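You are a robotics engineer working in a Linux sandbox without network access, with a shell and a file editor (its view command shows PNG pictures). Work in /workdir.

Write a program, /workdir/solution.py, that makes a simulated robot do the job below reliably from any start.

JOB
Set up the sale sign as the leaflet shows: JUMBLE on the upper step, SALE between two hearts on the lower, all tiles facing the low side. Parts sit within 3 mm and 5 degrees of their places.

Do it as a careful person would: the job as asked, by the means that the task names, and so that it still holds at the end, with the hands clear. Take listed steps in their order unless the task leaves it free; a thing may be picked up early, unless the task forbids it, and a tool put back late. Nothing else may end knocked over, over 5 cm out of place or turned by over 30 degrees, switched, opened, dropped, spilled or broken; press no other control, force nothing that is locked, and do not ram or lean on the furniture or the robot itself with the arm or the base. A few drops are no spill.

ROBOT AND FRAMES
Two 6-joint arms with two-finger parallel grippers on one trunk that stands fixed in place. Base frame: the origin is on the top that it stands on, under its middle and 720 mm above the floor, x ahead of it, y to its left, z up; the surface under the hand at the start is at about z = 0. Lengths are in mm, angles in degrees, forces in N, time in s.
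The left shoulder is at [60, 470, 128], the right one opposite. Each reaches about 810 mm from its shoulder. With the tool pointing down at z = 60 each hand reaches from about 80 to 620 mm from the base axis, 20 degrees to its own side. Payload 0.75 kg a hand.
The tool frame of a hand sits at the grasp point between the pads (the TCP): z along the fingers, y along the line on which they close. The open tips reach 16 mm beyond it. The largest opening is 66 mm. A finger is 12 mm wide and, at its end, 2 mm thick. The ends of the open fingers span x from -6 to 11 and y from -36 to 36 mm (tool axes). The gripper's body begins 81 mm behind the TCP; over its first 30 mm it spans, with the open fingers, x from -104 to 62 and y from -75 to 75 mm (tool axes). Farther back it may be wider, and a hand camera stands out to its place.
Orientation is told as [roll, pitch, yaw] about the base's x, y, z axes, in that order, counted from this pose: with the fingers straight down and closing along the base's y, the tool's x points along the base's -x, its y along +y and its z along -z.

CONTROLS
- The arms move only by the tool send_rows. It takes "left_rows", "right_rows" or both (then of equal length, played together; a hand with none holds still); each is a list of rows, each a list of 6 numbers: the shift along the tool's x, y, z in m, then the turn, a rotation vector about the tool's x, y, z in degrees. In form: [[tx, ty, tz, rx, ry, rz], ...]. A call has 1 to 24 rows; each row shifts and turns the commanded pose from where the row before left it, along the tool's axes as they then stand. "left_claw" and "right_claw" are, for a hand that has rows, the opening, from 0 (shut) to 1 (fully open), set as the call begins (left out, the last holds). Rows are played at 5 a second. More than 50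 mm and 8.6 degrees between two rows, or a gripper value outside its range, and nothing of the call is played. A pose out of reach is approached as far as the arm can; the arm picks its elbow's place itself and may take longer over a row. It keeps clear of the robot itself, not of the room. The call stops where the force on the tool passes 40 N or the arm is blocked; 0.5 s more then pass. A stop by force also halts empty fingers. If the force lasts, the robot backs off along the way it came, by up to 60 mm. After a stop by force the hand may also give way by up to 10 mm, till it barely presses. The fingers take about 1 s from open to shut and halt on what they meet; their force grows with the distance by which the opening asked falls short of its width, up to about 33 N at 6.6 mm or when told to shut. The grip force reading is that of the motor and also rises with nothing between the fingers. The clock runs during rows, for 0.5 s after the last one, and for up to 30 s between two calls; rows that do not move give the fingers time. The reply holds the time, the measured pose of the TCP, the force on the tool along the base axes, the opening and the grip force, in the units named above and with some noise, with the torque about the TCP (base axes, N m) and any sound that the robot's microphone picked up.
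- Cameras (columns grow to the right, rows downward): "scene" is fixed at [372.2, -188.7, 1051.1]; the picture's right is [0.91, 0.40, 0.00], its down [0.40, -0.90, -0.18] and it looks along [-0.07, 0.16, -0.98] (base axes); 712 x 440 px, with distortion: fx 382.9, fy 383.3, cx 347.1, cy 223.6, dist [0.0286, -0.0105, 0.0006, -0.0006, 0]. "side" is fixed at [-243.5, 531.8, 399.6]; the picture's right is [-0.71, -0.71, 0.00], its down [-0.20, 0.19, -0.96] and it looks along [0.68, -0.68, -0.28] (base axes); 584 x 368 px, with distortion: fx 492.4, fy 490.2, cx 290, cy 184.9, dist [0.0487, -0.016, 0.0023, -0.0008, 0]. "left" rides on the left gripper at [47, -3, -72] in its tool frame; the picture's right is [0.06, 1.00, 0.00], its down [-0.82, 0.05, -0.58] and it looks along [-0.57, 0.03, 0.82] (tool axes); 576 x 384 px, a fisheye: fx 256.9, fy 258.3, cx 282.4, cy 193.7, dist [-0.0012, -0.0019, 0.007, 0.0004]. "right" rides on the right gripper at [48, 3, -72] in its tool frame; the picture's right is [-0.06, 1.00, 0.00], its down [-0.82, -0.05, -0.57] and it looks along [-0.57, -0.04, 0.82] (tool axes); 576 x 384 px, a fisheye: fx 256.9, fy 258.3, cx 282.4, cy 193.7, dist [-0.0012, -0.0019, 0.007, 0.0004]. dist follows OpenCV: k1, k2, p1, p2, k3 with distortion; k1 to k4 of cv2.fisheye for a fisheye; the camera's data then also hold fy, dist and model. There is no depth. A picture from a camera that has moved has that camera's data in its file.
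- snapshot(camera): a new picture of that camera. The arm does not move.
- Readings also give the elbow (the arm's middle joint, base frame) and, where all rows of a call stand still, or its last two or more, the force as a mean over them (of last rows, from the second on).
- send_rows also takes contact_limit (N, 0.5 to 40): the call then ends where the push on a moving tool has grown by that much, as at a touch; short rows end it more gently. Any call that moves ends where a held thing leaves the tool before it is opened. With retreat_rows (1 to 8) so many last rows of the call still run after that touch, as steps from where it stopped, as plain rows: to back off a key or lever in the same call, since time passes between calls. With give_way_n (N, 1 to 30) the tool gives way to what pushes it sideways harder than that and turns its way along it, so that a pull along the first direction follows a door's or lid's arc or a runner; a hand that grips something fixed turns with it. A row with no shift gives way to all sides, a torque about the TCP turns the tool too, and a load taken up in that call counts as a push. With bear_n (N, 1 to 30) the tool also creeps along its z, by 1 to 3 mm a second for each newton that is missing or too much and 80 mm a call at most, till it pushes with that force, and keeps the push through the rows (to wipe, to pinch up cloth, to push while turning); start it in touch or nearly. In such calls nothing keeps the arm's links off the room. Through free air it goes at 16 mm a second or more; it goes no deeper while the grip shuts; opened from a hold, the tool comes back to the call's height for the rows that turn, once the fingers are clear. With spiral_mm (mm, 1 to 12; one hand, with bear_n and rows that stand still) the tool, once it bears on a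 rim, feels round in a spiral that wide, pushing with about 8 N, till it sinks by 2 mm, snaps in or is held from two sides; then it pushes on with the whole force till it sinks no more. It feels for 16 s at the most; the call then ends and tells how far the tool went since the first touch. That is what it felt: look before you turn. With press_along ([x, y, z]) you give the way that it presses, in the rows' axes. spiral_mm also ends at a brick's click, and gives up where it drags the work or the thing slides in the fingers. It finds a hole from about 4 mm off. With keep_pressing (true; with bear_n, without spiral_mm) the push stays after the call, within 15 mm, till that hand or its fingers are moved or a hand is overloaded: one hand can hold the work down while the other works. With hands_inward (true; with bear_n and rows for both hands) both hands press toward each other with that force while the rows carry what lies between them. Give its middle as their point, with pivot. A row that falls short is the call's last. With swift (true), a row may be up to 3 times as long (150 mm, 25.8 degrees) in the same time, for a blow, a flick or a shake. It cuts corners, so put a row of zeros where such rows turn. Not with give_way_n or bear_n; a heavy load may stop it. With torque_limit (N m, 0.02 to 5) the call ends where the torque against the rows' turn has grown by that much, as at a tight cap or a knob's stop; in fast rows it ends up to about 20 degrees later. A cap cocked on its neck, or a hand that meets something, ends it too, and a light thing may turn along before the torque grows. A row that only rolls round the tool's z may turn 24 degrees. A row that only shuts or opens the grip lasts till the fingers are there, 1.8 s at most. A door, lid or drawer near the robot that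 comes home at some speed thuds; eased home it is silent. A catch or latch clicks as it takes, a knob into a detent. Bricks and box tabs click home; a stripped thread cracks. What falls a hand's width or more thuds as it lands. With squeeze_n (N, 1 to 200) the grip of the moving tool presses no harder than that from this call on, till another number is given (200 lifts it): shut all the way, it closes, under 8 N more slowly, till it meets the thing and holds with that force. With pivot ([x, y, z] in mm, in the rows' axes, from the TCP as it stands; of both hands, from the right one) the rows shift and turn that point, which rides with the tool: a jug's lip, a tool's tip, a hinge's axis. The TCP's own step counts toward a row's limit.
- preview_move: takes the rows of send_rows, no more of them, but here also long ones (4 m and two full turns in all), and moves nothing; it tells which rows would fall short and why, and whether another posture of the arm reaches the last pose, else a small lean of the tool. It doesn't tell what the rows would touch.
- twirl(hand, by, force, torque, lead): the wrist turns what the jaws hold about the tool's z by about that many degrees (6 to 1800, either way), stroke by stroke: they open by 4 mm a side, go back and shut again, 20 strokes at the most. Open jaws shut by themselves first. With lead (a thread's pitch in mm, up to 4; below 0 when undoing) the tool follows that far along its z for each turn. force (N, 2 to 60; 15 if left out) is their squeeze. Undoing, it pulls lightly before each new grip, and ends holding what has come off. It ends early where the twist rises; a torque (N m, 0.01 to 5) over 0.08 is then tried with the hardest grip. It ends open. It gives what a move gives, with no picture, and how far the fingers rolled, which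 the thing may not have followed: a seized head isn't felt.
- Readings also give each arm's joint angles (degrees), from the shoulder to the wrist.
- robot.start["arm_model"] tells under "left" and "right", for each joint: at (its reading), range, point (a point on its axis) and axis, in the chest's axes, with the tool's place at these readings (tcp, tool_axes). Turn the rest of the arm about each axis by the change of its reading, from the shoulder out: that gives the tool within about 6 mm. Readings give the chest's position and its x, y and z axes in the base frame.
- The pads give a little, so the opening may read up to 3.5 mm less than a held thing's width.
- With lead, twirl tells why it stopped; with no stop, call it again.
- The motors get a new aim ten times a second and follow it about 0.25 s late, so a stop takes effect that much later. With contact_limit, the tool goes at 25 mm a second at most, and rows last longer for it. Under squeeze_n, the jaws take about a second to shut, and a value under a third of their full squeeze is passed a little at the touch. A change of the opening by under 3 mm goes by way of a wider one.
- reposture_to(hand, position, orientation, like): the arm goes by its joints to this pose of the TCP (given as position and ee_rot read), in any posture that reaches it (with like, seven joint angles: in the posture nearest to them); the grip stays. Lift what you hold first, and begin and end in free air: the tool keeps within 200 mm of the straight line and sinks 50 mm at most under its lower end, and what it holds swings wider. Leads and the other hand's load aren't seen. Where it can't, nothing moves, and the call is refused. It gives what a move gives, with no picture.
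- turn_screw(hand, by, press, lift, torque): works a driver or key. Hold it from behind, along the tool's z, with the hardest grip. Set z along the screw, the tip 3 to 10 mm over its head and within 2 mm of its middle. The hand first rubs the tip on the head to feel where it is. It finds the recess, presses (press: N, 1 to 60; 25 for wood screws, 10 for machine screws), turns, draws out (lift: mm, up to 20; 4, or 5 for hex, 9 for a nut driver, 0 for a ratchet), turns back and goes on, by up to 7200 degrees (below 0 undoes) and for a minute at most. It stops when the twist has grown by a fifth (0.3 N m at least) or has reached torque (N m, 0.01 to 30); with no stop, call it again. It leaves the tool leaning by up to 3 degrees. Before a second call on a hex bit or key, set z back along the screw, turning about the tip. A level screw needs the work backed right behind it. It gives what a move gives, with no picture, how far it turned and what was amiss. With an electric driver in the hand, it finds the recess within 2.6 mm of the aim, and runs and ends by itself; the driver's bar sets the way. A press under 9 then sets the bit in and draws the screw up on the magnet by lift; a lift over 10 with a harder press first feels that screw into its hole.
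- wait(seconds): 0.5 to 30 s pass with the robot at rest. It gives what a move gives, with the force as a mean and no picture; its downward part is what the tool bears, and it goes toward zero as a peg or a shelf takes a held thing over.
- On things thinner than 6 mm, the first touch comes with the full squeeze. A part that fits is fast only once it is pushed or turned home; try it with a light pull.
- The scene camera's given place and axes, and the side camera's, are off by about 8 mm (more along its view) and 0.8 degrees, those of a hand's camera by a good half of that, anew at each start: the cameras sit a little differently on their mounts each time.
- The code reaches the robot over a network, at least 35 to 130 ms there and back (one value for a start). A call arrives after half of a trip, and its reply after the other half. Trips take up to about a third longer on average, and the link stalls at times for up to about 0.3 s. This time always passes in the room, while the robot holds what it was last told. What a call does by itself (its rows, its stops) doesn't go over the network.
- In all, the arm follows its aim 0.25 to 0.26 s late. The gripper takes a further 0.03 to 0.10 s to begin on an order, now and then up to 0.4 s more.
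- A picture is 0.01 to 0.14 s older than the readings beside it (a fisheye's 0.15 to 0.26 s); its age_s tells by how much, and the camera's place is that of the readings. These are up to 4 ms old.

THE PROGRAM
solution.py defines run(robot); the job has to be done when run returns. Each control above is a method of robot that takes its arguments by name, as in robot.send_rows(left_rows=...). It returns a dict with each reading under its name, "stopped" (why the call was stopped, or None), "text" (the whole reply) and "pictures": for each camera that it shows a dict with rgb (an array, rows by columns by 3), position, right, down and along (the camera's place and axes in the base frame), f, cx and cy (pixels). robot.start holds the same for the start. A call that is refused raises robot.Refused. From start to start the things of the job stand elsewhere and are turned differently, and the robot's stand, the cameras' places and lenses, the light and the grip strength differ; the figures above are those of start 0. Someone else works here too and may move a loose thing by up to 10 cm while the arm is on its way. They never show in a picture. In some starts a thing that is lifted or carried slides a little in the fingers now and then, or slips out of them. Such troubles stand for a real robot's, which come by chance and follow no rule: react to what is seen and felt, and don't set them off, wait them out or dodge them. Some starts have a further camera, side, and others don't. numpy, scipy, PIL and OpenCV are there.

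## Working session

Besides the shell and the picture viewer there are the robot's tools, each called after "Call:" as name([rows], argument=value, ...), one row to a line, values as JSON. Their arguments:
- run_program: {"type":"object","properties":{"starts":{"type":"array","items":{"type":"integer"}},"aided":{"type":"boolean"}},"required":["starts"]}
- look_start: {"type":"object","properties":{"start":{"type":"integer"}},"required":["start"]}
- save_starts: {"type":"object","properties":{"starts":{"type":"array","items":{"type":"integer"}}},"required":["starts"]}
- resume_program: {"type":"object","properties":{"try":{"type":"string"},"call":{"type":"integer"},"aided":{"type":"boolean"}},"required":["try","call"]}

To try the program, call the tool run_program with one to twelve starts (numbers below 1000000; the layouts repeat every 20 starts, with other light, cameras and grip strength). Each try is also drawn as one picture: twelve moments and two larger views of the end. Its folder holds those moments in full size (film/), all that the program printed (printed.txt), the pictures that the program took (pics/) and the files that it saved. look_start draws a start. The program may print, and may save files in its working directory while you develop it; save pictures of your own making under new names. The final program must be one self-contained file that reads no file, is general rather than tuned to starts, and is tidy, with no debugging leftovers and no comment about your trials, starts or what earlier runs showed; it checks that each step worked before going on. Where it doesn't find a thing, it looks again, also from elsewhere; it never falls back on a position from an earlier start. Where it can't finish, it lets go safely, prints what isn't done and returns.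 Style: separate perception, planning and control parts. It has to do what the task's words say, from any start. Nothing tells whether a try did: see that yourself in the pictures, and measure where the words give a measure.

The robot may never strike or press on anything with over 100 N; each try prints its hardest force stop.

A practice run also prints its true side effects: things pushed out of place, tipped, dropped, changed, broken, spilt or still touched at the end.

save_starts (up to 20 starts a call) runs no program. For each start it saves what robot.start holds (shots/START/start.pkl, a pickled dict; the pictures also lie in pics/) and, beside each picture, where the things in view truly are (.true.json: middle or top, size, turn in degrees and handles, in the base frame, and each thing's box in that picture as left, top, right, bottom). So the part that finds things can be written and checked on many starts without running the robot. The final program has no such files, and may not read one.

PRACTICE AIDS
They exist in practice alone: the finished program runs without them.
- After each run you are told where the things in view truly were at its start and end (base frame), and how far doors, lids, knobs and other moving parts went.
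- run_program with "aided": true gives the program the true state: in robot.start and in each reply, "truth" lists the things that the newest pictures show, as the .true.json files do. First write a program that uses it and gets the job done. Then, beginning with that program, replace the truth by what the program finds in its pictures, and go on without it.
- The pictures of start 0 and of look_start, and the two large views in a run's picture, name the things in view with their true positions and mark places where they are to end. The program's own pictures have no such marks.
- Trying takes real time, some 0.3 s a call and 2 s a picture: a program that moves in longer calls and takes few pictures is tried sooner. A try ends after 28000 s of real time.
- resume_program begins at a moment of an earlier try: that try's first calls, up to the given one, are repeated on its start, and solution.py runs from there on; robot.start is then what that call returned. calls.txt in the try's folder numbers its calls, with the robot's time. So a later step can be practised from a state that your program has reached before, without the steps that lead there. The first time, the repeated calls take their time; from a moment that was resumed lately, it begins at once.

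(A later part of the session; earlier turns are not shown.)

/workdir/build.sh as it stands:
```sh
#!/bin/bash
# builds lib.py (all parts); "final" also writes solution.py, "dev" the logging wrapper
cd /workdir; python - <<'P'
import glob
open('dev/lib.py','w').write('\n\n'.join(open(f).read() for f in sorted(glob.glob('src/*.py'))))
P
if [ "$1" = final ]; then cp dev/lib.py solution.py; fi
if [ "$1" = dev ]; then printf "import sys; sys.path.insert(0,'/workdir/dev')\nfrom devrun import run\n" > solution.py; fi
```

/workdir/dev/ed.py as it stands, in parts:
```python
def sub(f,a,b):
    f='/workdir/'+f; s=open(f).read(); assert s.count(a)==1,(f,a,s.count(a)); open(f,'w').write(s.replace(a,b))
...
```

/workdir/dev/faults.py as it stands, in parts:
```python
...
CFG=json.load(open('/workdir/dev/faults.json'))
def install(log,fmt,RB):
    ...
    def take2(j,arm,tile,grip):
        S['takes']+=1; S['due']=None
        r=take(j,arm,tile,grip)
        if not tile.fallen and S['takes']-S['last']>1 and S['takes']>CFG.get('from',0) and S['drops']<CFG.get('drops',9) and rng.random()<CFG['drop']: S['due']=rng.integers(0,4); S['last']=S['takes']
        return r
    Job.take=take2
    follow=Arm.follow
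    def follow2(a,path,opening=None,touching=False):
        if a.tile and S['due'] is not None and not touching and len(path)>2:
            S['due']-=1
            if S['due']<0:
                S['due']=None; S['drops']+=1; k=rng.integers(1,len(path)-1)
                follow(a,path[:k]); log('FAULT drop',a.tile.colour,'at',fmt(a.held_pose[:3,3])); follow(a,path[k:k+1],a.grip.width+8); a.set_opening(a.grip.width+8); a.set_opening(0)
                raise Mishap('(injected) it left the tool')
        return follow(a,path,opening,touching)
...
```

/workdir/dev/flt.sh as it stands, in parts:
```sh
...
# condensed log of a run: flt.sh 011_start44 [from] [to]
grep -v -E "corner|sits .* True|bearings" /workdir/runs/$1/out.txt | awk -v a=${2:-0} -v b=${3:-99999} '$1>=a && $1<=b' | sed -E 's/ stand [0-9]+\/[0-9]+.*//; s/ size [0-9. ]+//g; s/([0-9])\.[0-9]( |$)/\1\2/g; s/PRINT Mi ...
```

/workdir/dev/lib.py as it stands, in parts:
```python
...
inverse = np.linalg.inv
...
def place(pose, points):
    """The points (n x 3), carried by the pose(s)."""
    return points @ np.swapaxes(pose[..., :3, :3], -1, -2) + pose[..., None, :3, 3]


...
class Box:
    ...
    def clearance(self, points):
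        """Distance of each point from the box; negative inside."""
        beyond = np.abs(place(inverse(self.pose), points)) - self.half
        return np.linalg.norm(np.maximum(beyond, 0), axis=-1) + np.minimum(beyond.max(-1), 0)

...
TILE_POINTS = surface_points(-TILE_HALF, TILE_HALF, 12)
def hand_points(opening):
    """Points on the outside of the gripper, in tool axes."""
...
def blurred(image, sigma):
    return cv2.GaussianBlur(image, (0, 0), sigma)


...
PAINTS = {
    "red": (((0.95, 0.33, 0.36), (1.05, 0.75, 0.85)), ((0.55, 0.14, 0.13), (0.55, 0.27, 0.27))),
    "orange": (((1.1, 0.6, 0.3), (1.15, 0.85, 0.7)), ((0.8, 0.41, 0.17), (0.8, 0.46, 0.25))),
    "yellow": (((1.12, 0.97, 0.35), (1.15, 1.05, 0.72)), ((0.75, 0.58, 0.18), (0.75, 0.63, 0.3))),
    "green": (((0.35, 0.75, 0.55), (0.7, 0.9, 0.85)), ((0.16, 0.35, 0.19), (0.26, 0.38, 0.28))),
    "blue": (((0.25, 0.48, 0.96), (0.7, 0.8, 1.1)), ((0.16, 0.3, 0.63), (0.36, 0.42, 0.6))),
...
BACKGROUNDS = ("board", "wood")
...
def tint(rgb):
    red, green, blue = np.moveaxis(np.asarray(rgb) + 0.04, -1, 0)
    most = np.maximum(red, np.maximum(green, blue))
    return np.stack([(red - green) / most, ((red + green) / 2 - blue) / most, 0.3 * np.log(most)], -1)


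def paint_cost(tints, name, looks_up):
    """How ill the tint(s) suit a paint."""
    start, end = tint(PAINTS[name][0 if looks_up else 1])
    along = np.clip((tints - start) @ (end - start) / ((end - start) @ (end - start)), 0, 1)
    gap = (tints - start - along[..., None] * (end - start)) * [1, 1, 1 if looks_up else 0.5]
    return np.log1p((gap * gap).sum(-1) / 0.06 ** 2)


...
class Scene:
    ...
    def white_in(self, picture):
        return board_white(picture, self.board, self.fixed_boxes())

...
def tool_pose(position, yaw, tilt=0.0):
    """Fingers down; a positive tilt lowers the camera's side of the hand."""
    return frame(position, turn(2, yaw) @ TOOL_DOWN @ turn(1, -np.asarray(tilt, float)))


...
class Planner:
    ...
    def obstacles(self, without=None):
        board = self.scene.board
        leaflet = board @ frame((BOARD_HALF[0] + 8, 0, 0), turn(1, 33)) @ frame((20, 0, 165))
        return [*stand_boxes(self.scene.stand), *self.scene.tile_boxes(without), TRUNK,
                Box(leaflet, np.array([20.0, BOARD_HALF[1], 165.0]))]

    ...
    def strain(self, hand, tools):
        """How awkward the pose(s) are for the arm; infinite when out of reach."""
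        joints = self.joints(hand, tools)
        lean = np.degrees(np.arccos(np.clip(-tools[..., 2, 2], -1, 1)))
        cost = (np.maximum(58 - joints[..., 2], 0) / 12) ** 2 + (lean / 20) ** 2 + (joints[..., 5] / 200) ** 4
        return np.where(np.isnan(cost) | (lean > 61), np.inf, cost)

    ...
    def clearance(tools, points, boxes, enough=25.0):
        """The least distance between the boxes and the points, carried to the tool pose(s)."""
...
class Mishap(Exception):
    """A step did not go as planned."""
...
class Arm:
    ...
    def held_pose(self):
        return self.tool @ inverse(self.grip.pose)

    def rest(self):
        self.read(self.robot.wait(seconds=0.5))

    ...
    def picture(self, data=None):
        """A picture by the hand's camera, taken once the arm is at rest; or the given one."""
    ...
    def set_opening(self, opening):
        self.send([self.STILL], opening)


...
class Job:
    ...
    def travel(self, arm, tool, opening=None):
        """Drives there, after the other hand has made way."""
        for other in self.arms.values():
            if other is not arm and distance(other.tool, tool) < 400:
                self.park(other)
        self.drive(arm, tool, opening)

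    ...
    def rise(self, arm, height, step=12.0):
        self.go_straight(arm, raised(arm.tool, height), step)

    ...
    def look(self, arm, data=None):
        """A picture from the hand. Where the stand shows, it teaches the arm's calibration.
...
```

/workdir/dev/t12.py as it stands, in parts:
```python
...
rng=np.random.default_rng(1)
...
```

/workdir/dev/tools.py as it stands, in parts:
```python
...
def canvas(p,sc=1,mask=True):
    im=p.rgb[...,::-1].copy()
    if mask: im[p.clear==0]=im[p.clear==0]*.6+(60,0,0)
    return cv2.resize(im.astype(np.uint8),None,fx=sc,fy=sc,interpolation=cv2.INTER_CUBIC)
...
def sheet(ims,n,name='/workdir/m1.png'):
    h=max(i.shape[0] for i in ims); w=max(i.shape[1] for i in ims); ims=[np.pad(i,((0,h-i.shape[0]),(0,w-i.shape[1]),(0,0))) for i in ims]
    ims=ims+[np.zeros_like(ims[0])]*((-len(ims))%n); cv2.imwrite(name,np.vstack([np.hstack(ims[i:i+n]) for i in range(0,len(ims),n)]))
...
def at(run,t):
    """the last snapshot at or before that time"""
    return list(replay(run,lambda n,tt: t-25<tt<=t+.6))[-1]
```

View /workdir/m1.png

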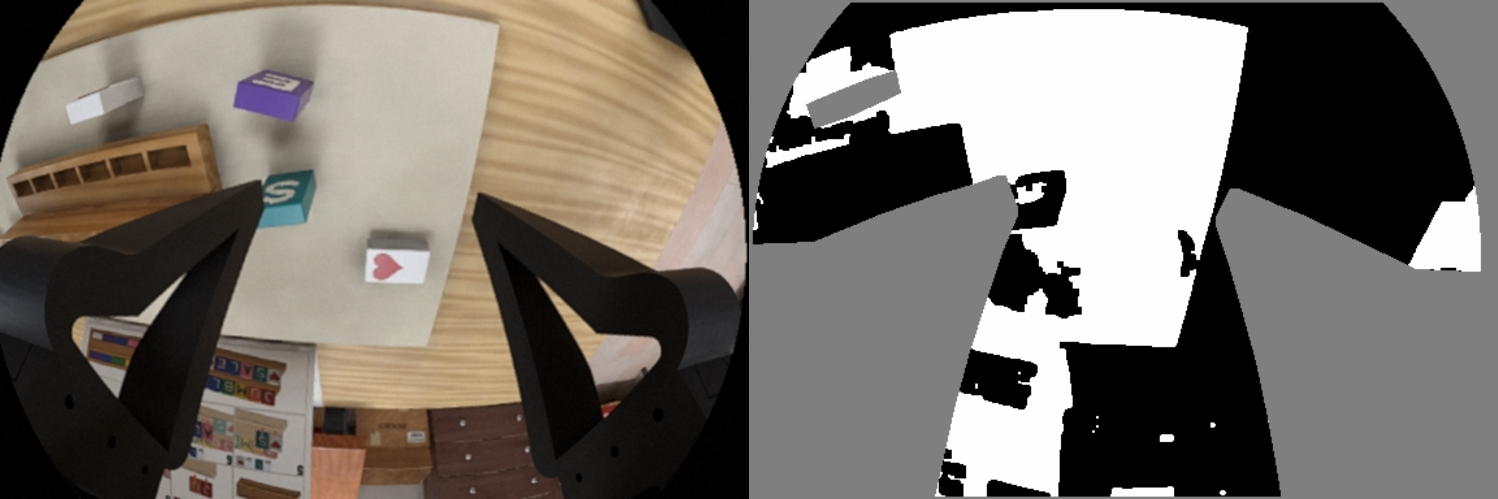

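```bash
cd /workdir/dev && grep -H -E "search (white|brown|grey|orange|yellow)" ../runs/01[14]_*/out.txt | sed 's/..\/runs\///; s/\/out.txt//' | cut -c1-60; cat > t28.py <<'E'
from tools import *
def pm(picture,colour,white,margin):
    tints = tint(blurred(picture.rgb, 0.7) / white)
    costs = {name: np.minimum(paint_cost(tints, name, True), paint_cost(tints, name, False)) + 0 for name in PAINTS}
    own = costs.pop(colour)
    for b in BACKGROUNDS: costs[b]=costs[b]-margin
    patches = ((own < np.min(list(costs.values()), 0) + 0.1) & (own < 3)).astype(np.uint8)
    patches = cv2.morphologyEx(patches, cv2.MORPH_OPEN, np.ones((2, 2), np.uint8))
    patches = cv2.morphologyEx(patches, cv2.MORPH_CLOSE, np.ones((5, 5), np.uint8))
    cv2.drawContours(patches, cv2.findContours(patches, cv2.RETR_EXTERNAL, cv2.CHAIN_APPROX_SIMPLE)[0], -1, 1, -1)
    return (2.0 * patches - 1)* picture.clear
ims=[]
for a in sys.argv[1:]:
    run,t,col=a.split(':'); n,tt,j,arm,d,tr=at(run,float(t)); p=j.look(arm,d); w=j.scene.white_in(p)
    ims.append(canvas(p,.66,False))
    for m in (0,.3,.5,.8): ims.append(cv2.resize(np.repeat(((pm(p,col,w,m)+1)*127).astype(np.uint8)[...,None],3,2),None,fx=.66,fy=.66))
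sheet(ims,5)
E
python t28.py 014_start143:828:white 014_start143:640:white 014_start142:684:white 014_start142:700:white 014_start152:704:white 014_start152:725:white
```

```text
011_start44:  237 search orange [478.68 -57.33 125.27]
011_start44:  353 search yellow [ 395.01 -147.24  168.07]
011_start45:  133 search orange [ 411.74 -374.06  180.73]
011_start46:  140 search orange [393.81 -49.46 158.28]
011_start46:  355 search orange [289.69  33.8   58.11]
011_start46:  447 search orange [300.66  43.33  41.49]
011_start46:  548 search orange [323.36  51.11  41.6 ]
011_start46:  625 search orange [300.03  51.51  40.36]
011_start47:  265 search orange [259.3  -42.12 163.77]
011_start47:  304 search orange [261.83   5.68  41.67]
011_start47:  480 search orange [269.92 -53.18  32.18]
011_start47:  547 search orange [258.12 -72.28  33.  ]
011_start47:  589 search orange [257.94 -72.51  32.69]
011_start48:  183 search yellow [ 360.33 -326.14  115.04]
011_start50:  210 search orange [387.38 -45.25 160.1 ]
011_start53:  129 search orange [ 394.38 -418.75  135.72]
011_start53:  535 search white [313.35 135.93  43.07]
011_start55:  143 search orange [ 443.37 -247.88  182.21]
011_start55:  224 search orange [ 276.68 -172.77  157.91]
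011_start55:  228 search orange [ 276.68 -172.77  157.91]
011_start55:  232 search orange [ 276.68 -172.77  157.91]
011_start55:  236 search orange [ 276.68 -172.77  157.91]
011_start55:  239 search orange [ 276.68 -172.77  157.91]
011_start55:  243 search orange [ 276.68 -172.77  157.91]
011_start55:  246 search orange [ 276.68 -172.77  157.91]
011_start55:  250 search orange [ 276.68 -172.77  157.91]
011_start55:  254 search orange [ 276.68 -172.77  157.91]
011_start55:  258 search orange [ 276.68 -172.77  157.91]
011_start55:  262 search orange [ 276.68 -172.77  157.91]
011_start55:  264 search orange [ 276.68 -172.77  157.91]
011_start55:  266 search orange [ 276.68 -172.77  157.91]
011_start55:  268 search orange [ 276.68 -172.77  157.91]
011_start55:  270 search orange [ 276.68 -172.77  157.91]
011_start55:  273 search orange [ 276.68 -172.77  157.91]
011_start55:  275 search orange [ 276.68 -172.77  157.91]
011_start55:  277 search orange [ 276.68 -172.77  157.91]
011_start55:  279 search orange [ 276.68 -172.77  157.91]
011_start55:  282 search orange [ 276.68 -172.77  157.91]
011_start55:  284 search orange [ 276.68 -172.77  157.91]
011_start55:  286 search orange [ 276.68 -172.77  157.91]
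011_start55:  288 search orange [ 276.68 -172.77  157.91]
011_start55:  290 search orange [ 276.68 -172.77  157.91]
011_start55:  293 search orange [ 276.68 -172.77  157.91]
011_start55:  295 search orange [ 276.68 -172.77  157.91]
011_start55:  297 search orange [ 276.68 -172.77  157.91]
011_start55:  299 search orange [ 276.68 -172.77  157.91]
011_start55:  301 search orange [ 276.68 -172.77  157.91]
011_start55:  304 search orange [ 276.68 -172.77  157.91]
011_start55:  306 search orange [ 276.68 -172.77  157.91]
011_start55:  308 search orange [ 276.68 -172.77  157.91]
011_start55:  310 search orange [ 276.68 -172.77  157.91]
011_start55:  312 search orange [ 276.68 -172.77  157.91]
011_start55:  315 search orange [ 276.68 -172.77  157.91]
011_start55:  317 search orange [ 276.68 -172.77  157.91]
011_start55:  319 search orange [ 276.68 -172.77  157.91]
011_start55:  321 search orange [ 276.68 -172.77  157.91]
011_start55:  323 search orange [ 276.68 -172.77  157.91]
011_start55:  326 search orange [ 276.68 -172.77  157.91]
011_start55:  328 search orange [ 276.68 -172.77  157.91]
011_start55:  330 search orange [ 276.68 -172.77  157.91]
011_start55:  332 search orange [ 276.68 -172.77  157.91]
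011_start55:  334 search orange [ 276.68 -172.77  157.91]
011_start55:  337 search orange [ 276.68 -172.77  157.91]
011_start55:  339 search orange [ 276.68 -172.77  157.91]
011_start55:  341 search orange [ 276.68 -172.77  157.91]
011_start55:  343 search orange [ 276.68 -172.77  157.91]
011_start55:  345 search orange [ 276.68 -172.77  157.91]
011_start55:  348 search orange [ 276.68 -172.77  157.91]
011_start55:  350 search orange [ 276.68 -172.77  157.91]
011_start55:  352 search orange [ 276.68 -172.77  157.91]
011_start55:  354 search orange [ 276.68 -172.77  157.91]
011_start55:  356 search orange [ 276.68 -172.77  157.91]
011_start55:  358 search orange [ 276.68 -172.77  157.91]
011_start55:  361 search orange [ 276.68 -172.77  157.91]
011_start55:  363 search orange [ 276.68 -172.77  157.91]
011_start55:  365 search orange [ 276.68 -172.77  157.91]
011_start55:  367 search orange [ 276.68 -172.77  157.91]
011_start55:  369 search orange [ 276.68 -172.77  157.91]
011_start55:  372 search orange [ 276.68 -172.77  157.91]
011_start55:  374 search orange [ 276.68 -172.77  157.91]
011_start55:  376 search orange [ 276.68 -172.77  157.91]
011_start55:  378 search orange [ 276.68 -172.77  157.91]
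011_start55:  380 search orange [ 276.68 -172.77  157.91]
011_start55:  382 search orange [ 276.68 -172.77  157.91]
011_start55:  385 search orange [ 276.68 -172.77  157.91]
011_start55:  387 search orange [ 276.68 -172.77  157.91]
011_start55:  389 search orange [ 276.68 -172.77  157.91]
011_start55:  391 search orange [ 276.68 -172.77  157.91]
011_start55:  393 search orange [ 276.68 -172.77  157.91]
011_start55:  396 search orange [ 276.68 -172.77  157.91]
011_start55:  398 search orange [ 276.68 -172.77  157.91]
011_start55:  400 search orange [ 276.68 -172.77  157.91]
011_start55:  402 search orange [ 276.68 -172.77  157.91]
011_start55:  404 search orange [ 276.68 -172.77  157.91]
011_start55:  406 search orange [ 276.68 -172.77  157.91]
011_start55:  409 search orange [ 276.68 -172.77  157.91]
011_start55:  411 search orange [ 276.68 -172.77  157.91]
011_start55:  413 search orange [ 276.68 -172.77  157.91]
011_start55:  415 search orange [ 276.68 -172.77  157.91]
011_start55:  418 search orange [ 276.68 -172.77  157.91]
011_start55:  420 search orange [ 276.68 -172.77  157.91]
011_start55:  422 search orange [ 276.68 -172.77  157.91]
011_start55:  424 search orange [ 276.68 -172.77  157.91]
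011_start55:  426 search orange [ 276.68 -172.77  157.91]
011_start55:  428 search orange [ 276.68 -172.77  157.91]
011_start55:  431 search orange [ 276.68 -172.77  157.91]
011_start55:  433 search orange [ 276.68 -172.77  157.91]
011_start55:  435 search orange [ 276.68 -172.77  157.91]
011_start55:  437 search orange [ 276.68 -172.77  157.91]
011_start55:  439 search orange [ 276.68 -172.77  157.91]
011_start55:  442 search orange [ 276.68 -172.77  157.91]
011_start55:  444 search orange [ 276.68 -172.77  157.91]
011_start55:  446 search orange [ 276.68 -172.77  157.91]
011_start55:  448 search orange [ 276.68 -172.77  157.91]
011_start55:  450 search orange [ 276.68 -172.77  157.91]
011_start55:  453 search orange [ 276.68 -172.77  157.91]
011_start55:  455 search orange [ 276.68 -172.77  157.91]
011_start55:  457 search orange [ 276.68 -172.77  157.91]
011_start55:  459 search orange [ 276.68 -172.77  157.91]
011_start55:  461 search orange [ 276.68 -172.77  157.91]
011_start55:  464 search orange [ 276.68 -172.77  157.91]
011_start55:  466 search orange [ 276.68 -172.77  157.91]
011_start55:  468 search orange [ 276.68 -172.77  157.91]
011_start55:  470 search orange [ 276.68 -172.77  157.91]
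011_start55:  472 search orange [ 276.68 -172.77  157.91]
011_start55:  474 search orange [ 276.68 -172.77  157.91]
011_start55:  477 search orange [ 276.68 -172.77  157.91]
011_start55:  479 search orange [ 276.68 -172.77  157.91]
011_start55:  481 search orange [ 276.68 -172.77  157.91]
011_start55:  483 search orange [ 276.68 -172.77  157.91]
011_start55:  485 search orange [ 276.68 -172.77  157.91]
011_start55:  488 search orange [ 276.68 -172.77  157.91]
011_start55:  490 search orange [ 276.68 -172.77  157.91]
011_start55:  492 search orange [ 276.68 -172.77  157.91]
011_start55:  494 search orange [ 276.68 -172.77  157.91]
011_start55:  496 search orange [ 276.68 -172.77  157.91]
011_start55:  498 search orange [ 276.68 -172.77  157.91]
011_start55:  501 search orange [ 276.68 -172.77  157.91]
011_start55:  503 search orange [ 276.68 -172.77  157.91]
011_start55:  505 search orange [ 276.68 -172.77  157.91]
011_start55:  507 search orange [ 276.68 -172.77  157.91]
011_start55:  509 search orange [ 276.68 -172.77  157.91]
011_start55:  512 search orange [ 276.68 -172.77  157.91]
011_start55:  514 search orange [ 276.68 -172.77  157.91]
011_start55:  516 search orange [ 276.68 -172.77  157.91]
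011_start55:  518 search orange [ 276.68 -172.77  157.91]
011_start55:  520 search orange [ 276.68 -172.77  157.91]
011_start55:  522 search orange [ 276.68 -172.77  157.91]
011_start55:  525 search orange [ 276.68 -172.77  157.91]
011_start55:  527 search orange [ 276.68 -172.77  157.91]
011_start55:  529 search orange [ 276.68 -172.77  157.91]
011_start55:  531 search orange [ 276.68 -172.77  157.91]
011_start55:  533 search orange [ 276.68 -172.77  157.91]
011_start55:  536 search orange [ 276.68 -172.77  157.91]
011_start55:  538 search orange [ 276.68 -172.77  157.91]
011_start55:  540 search orange [ 276.68 -172.77  157.91]
011_start55:  542 search orange [ 276.68 -172.77  157.91]
011_start55:  544 search orange [ 276.68 -172.77  157.91]
011_start55:  546 search orange [ 276.68 -172.77  157.91]
011_start55:  549 search orange [ 276.68 -172.77  157.91]
011_start55:  551 search orange [ 276.68 -172.77  157.91]
011_start55:  553 search orange [ 276.68 -172.77  157.91]
011_start55:  556 search orange [ 276.68 -172.77  157.91]
011_start55:  558 search orange [ 276.68 -172.77  157.91]
011_start55:  560 search orange [ 276.68 -172.77  157.91]
011_start55:  562 search orange [ 276.68 -172.77  157.91]
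011_start55:  564 search orange [ 276.68 -172.77  157.91]
011_start55:  566 search orange [ 276.68 -172.77  157.91]
011_start55:  569 search orange [ 276.68 -172.77  157.91]
011_start55:  571 search orange [ 276.68 -172.77  157.91]
011_start55:  573 search orange [ 276.68 -172.77  157.91]
011_start55:  575 search orange [ 276.68 -172.77  157.91]
011_start55:  577 search orange [ 276.68 -172.77  157.91]
011_start55:  580 search orange [ 276.68 -172.77  157.91]
011_start55:  582 search orange [ 276.68 -172.77  157.91]
011_start55:  584 search orange [ 276.68 -172.77  157.91]
011_start55:  586 search orange [ 276.68 -172.77  157.91]
011_start55:  588 search orange [ 276.68 -172.77  157.91]
011_start55:  590 search orange [ 276.68 -172.77  157.91]
011_start55:  593 search orange [ 276.68 -172.77  157.91]
011_start55:  595 search orange [ 276.68 -172.77  157.91]
011_start55:  597 search orange [ 276.68 -172.77  157.91]
011_start55:  599 search orange [ 276.68 -172.77  157.91]
011_start55:  601 search orange [ 276.68 -172.77  157.91]
011_start55:  604 search orange [ 276.68 -172.77  157.91]
011_start55:  606 search orange [ 276.68 -172.77  157.91]
011_start55:  608 search orange [ 276.68 -172.77  157.91]
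011_start55:  610 search orange [ 276.68 -172.77  157.91]
011_start55:  612 search orange [ 276.68 -172.77  157.91]
011_start55:  615 search orange [ 276.68 -172.77  157.91]
011_start55:  617 search orange [ 276.68 -172.77  157.91]
011_start55:  619 search orange [ 276.68 -172.77  157.91]
011_start55:  621 search orange [ 276.68 -172.77  157.91]
011_start55:  623 search orange [ 276.68 -172.77  157.91]
011_start55:  626 search orange [ 276.68 -172.77  157.91]
011_start55:  628 search orange [ 276.68 -172.77  157.91]
011_start55:  630 search orange [ 276.68 -172.77  157.91]
011_start55:  632 search orange [ 276.68 -172.77  157.91]
011_start55:  634 search orange [ 276.68 -172.77  157.91]
011_start55:  636 search orange [ 276.68 -172.77  157.91]
011_start55:  639 search orange [ 276.68 -172.77  157.91]
011_start55:  641 search orange [ 276.68 -172.77  157.91]
011_start55:  643 search orange [ 276.68 -172.77  157.91]
011_start55:  645 search orange [ 276.68 -172.77  157.91]
011_start55:  647 search orange [ 276.68 -172.77  157.91]
011_start55:  650 search orange [ 276.68 -172.77  157.91]
014_start140:  224 search yellow [ 308.49 -314.44   95.24]
014_start140:  495 search white [210.47  38.42  75.65]
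014_start141:  140 search orange [340.44 -43.93 139.03]
014_start141:  217 search orange [210.46 -62.28  42.  ]
014_start141:  586 search white [355.73  95.23  41.88]
014_start141:  637 search white [251.09 181.17 102.52]
014_start141:  954 search white [165.3  -27.15  42.  ]
014_start142:  678 search white [256.78 -20.89 132.59]
014_start143:  514 search white [365.56  94.44 189.61]
014_start143:  631 search white [260.9  -46.49 102.35]
014_start144:  436 search white [311.01  27.17 151.17]
014_start146:  557 search white [408.09 192.33 116.43]
014_start149:  140 search orange [391.28 -89.48 138.37]
014_start149:  202 search orange [398.11 -97.48 116.81]
014_start149:  280 search yellow [ 393.42 -140.05  158.92]
014_start152:  696 search white [255.37 129.52 101.51]
014_start156:  146 search yellow [ 337.96 -360.     40.84]
014_start156:  443 search white [214.55  37.69 134.26]
```

View /workdir/m1.png

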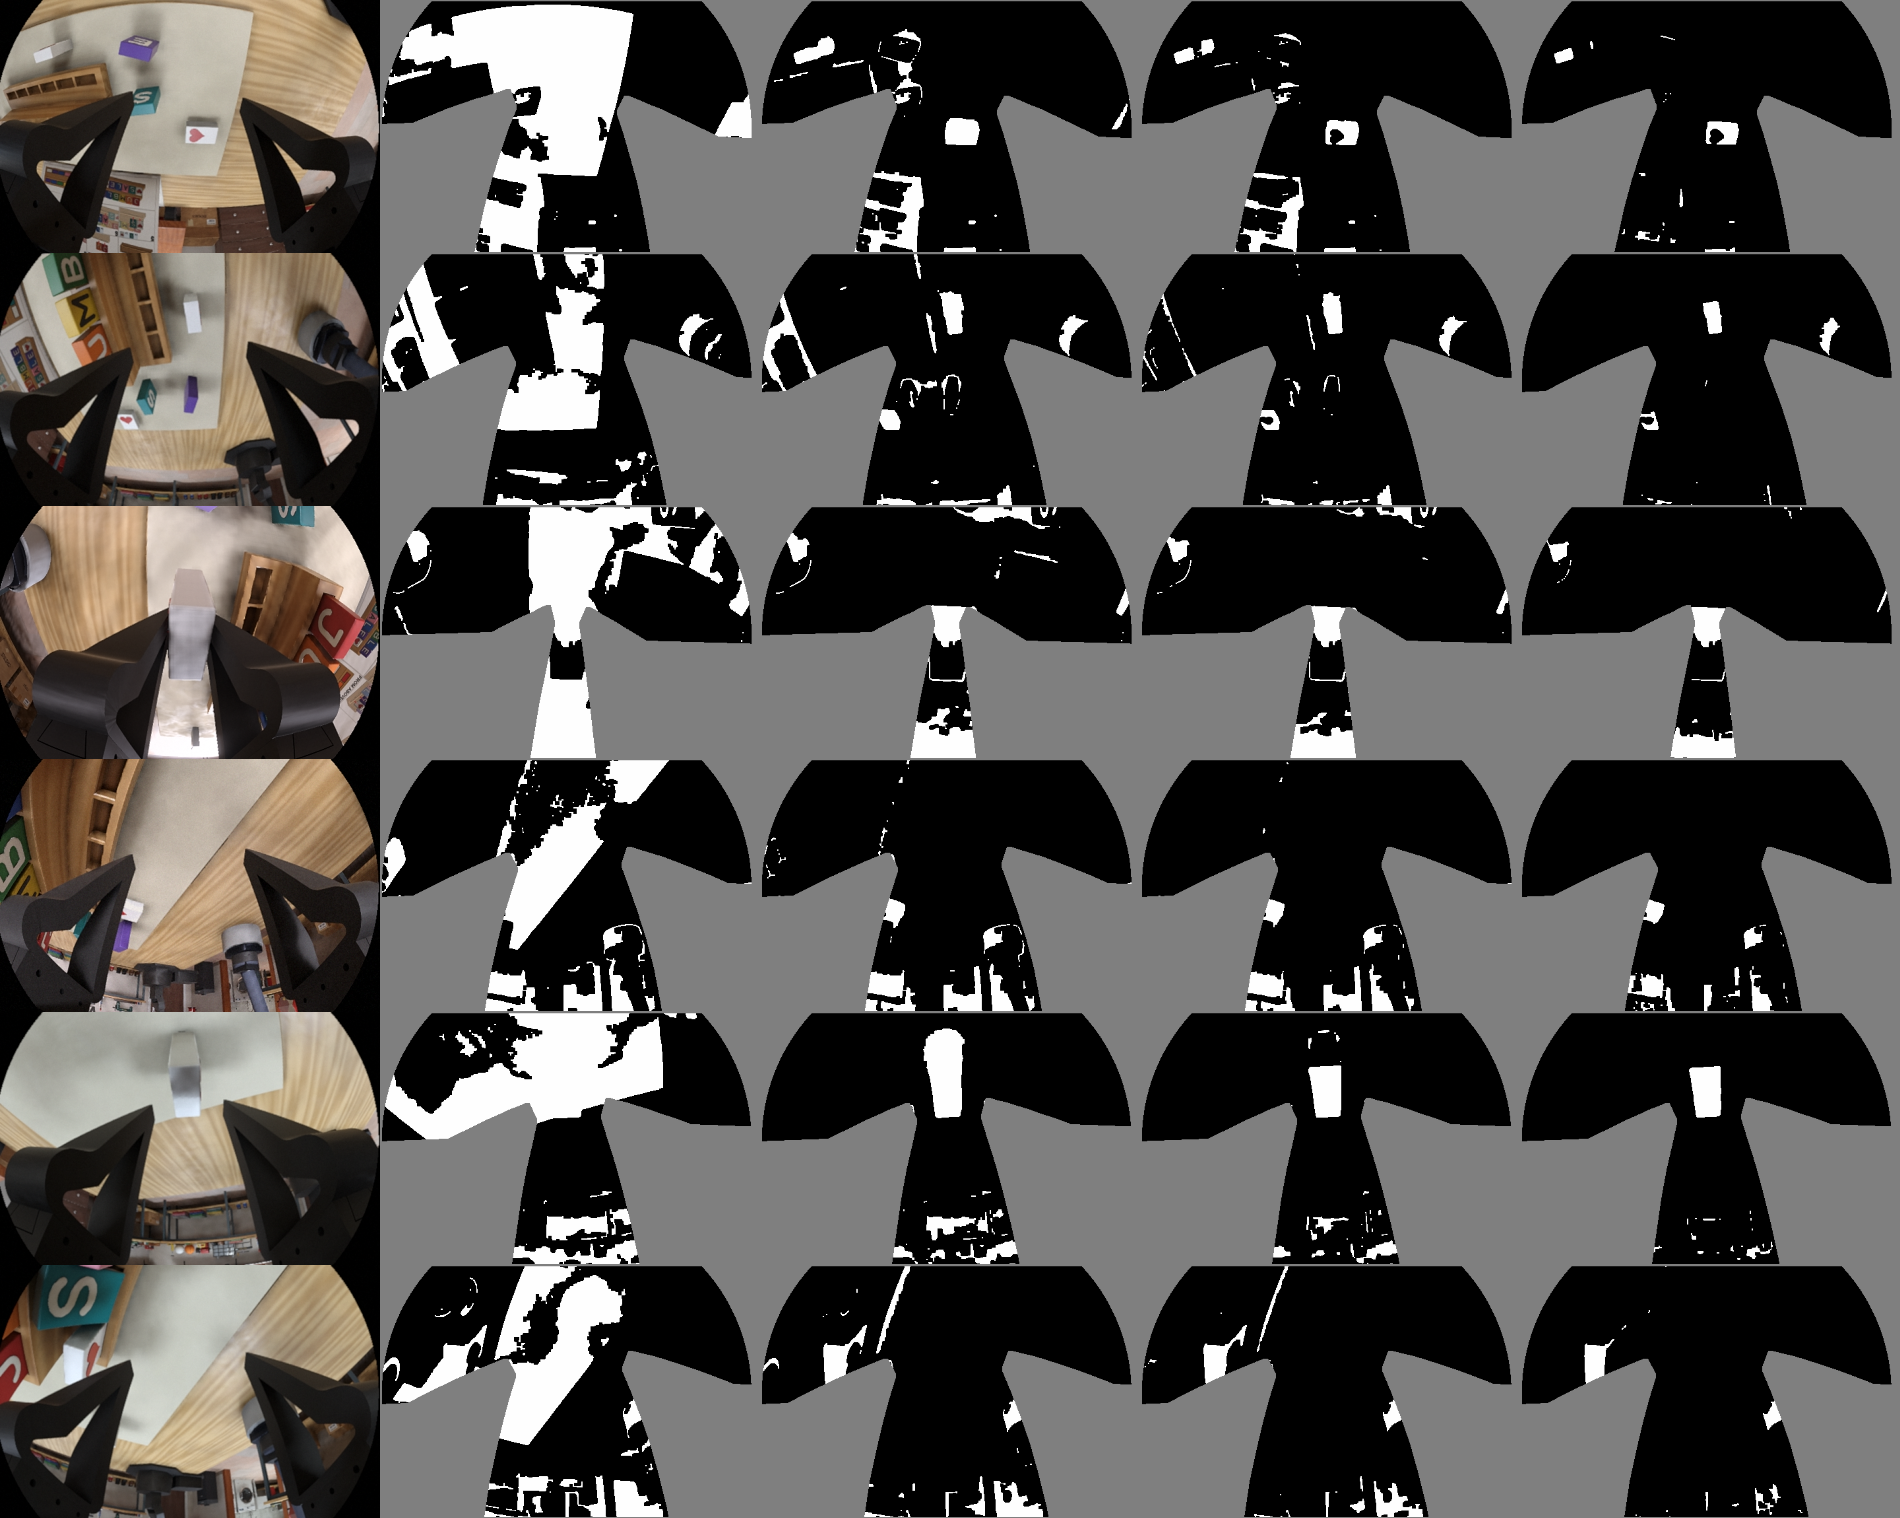

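```bash
cd /workdir && PYTHONPATH=dev python - <<'E'
from ed import *
sub('src/38_fallen.py','''    patches = ((own < np.min(list(costs.values()), 0) + 0.1) & (own < 3)).astype(np.uint8)
''','''    others = np.min([cost + (-0.25 if name in BACKGROUNDS else 0.1) for name, cost in costs.items()], 0)
    patches = (own < np.minimum(others, 3)).astype(np.uint8)
''')
sub('dev/faults.py','''S['due']=rng.integers(0,4); S['last']=S['takes']
''','''
            S['last']=S['takes']
            if rng.random()<CFG.get('aimed',0):
                for _ in range(300):
                    spot=place(j.scene.stand,np.array([[rng.uniform(55,125) if rng.random()<.65 else rng.uniform(-45,15),rng.uniform(-100,170),rng.uniform(110,175)]]))[0]
                    tool=tool_pose(spot,rng.uniform(-180,180),rng.uniform(-35,35)); pts=np.vstack([hand_points(66),place(inverse(arm.grip.pose),TILE_POINTS)])
                    if j.planner.strain(arm.hand,tool)<5 and j.planner.clearance(tool,pts,j.planner.obstacles(tile))>12:
                        j.travel(arm,tool); S['drops']+=1; log('FAULT drop',tile.colour,'at',fmt(arm.held_pose[:3,3])); arm.set_opening(arm.grip.width+12); arm.rest(); j.rise(arm,25); arm.set_opening(0)
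                        raise Mishap('(injected) it left the tool')
            S['due']=rng.integers(0,4)
''')
E
sed -i "s/and rng.random()<CFG\['drop'\]: $/and rng.random()<CFG['drop']:/" dev/faults.py; rm -f dev/faults.off; echo '{"limit":1500,"drop":0.3,"move":0.05,"stand":0.0,"stand_at":[2,12],"drops":4,"aimed":0.8}' > dev/faults.json; ./build.sh dev; python dev/unused.py; cd dev && python -c "import faults, devrun" && python t12.py 2>&1 | tail -3
```

```text
    run=sys.argv[1]; n,t,j,arm,d,tr=at(run,float(sys.argv[2])); sc=j.scene; sc.homes=[]
        ~~~~~~~~^^^
IndexError: list index out of range
```

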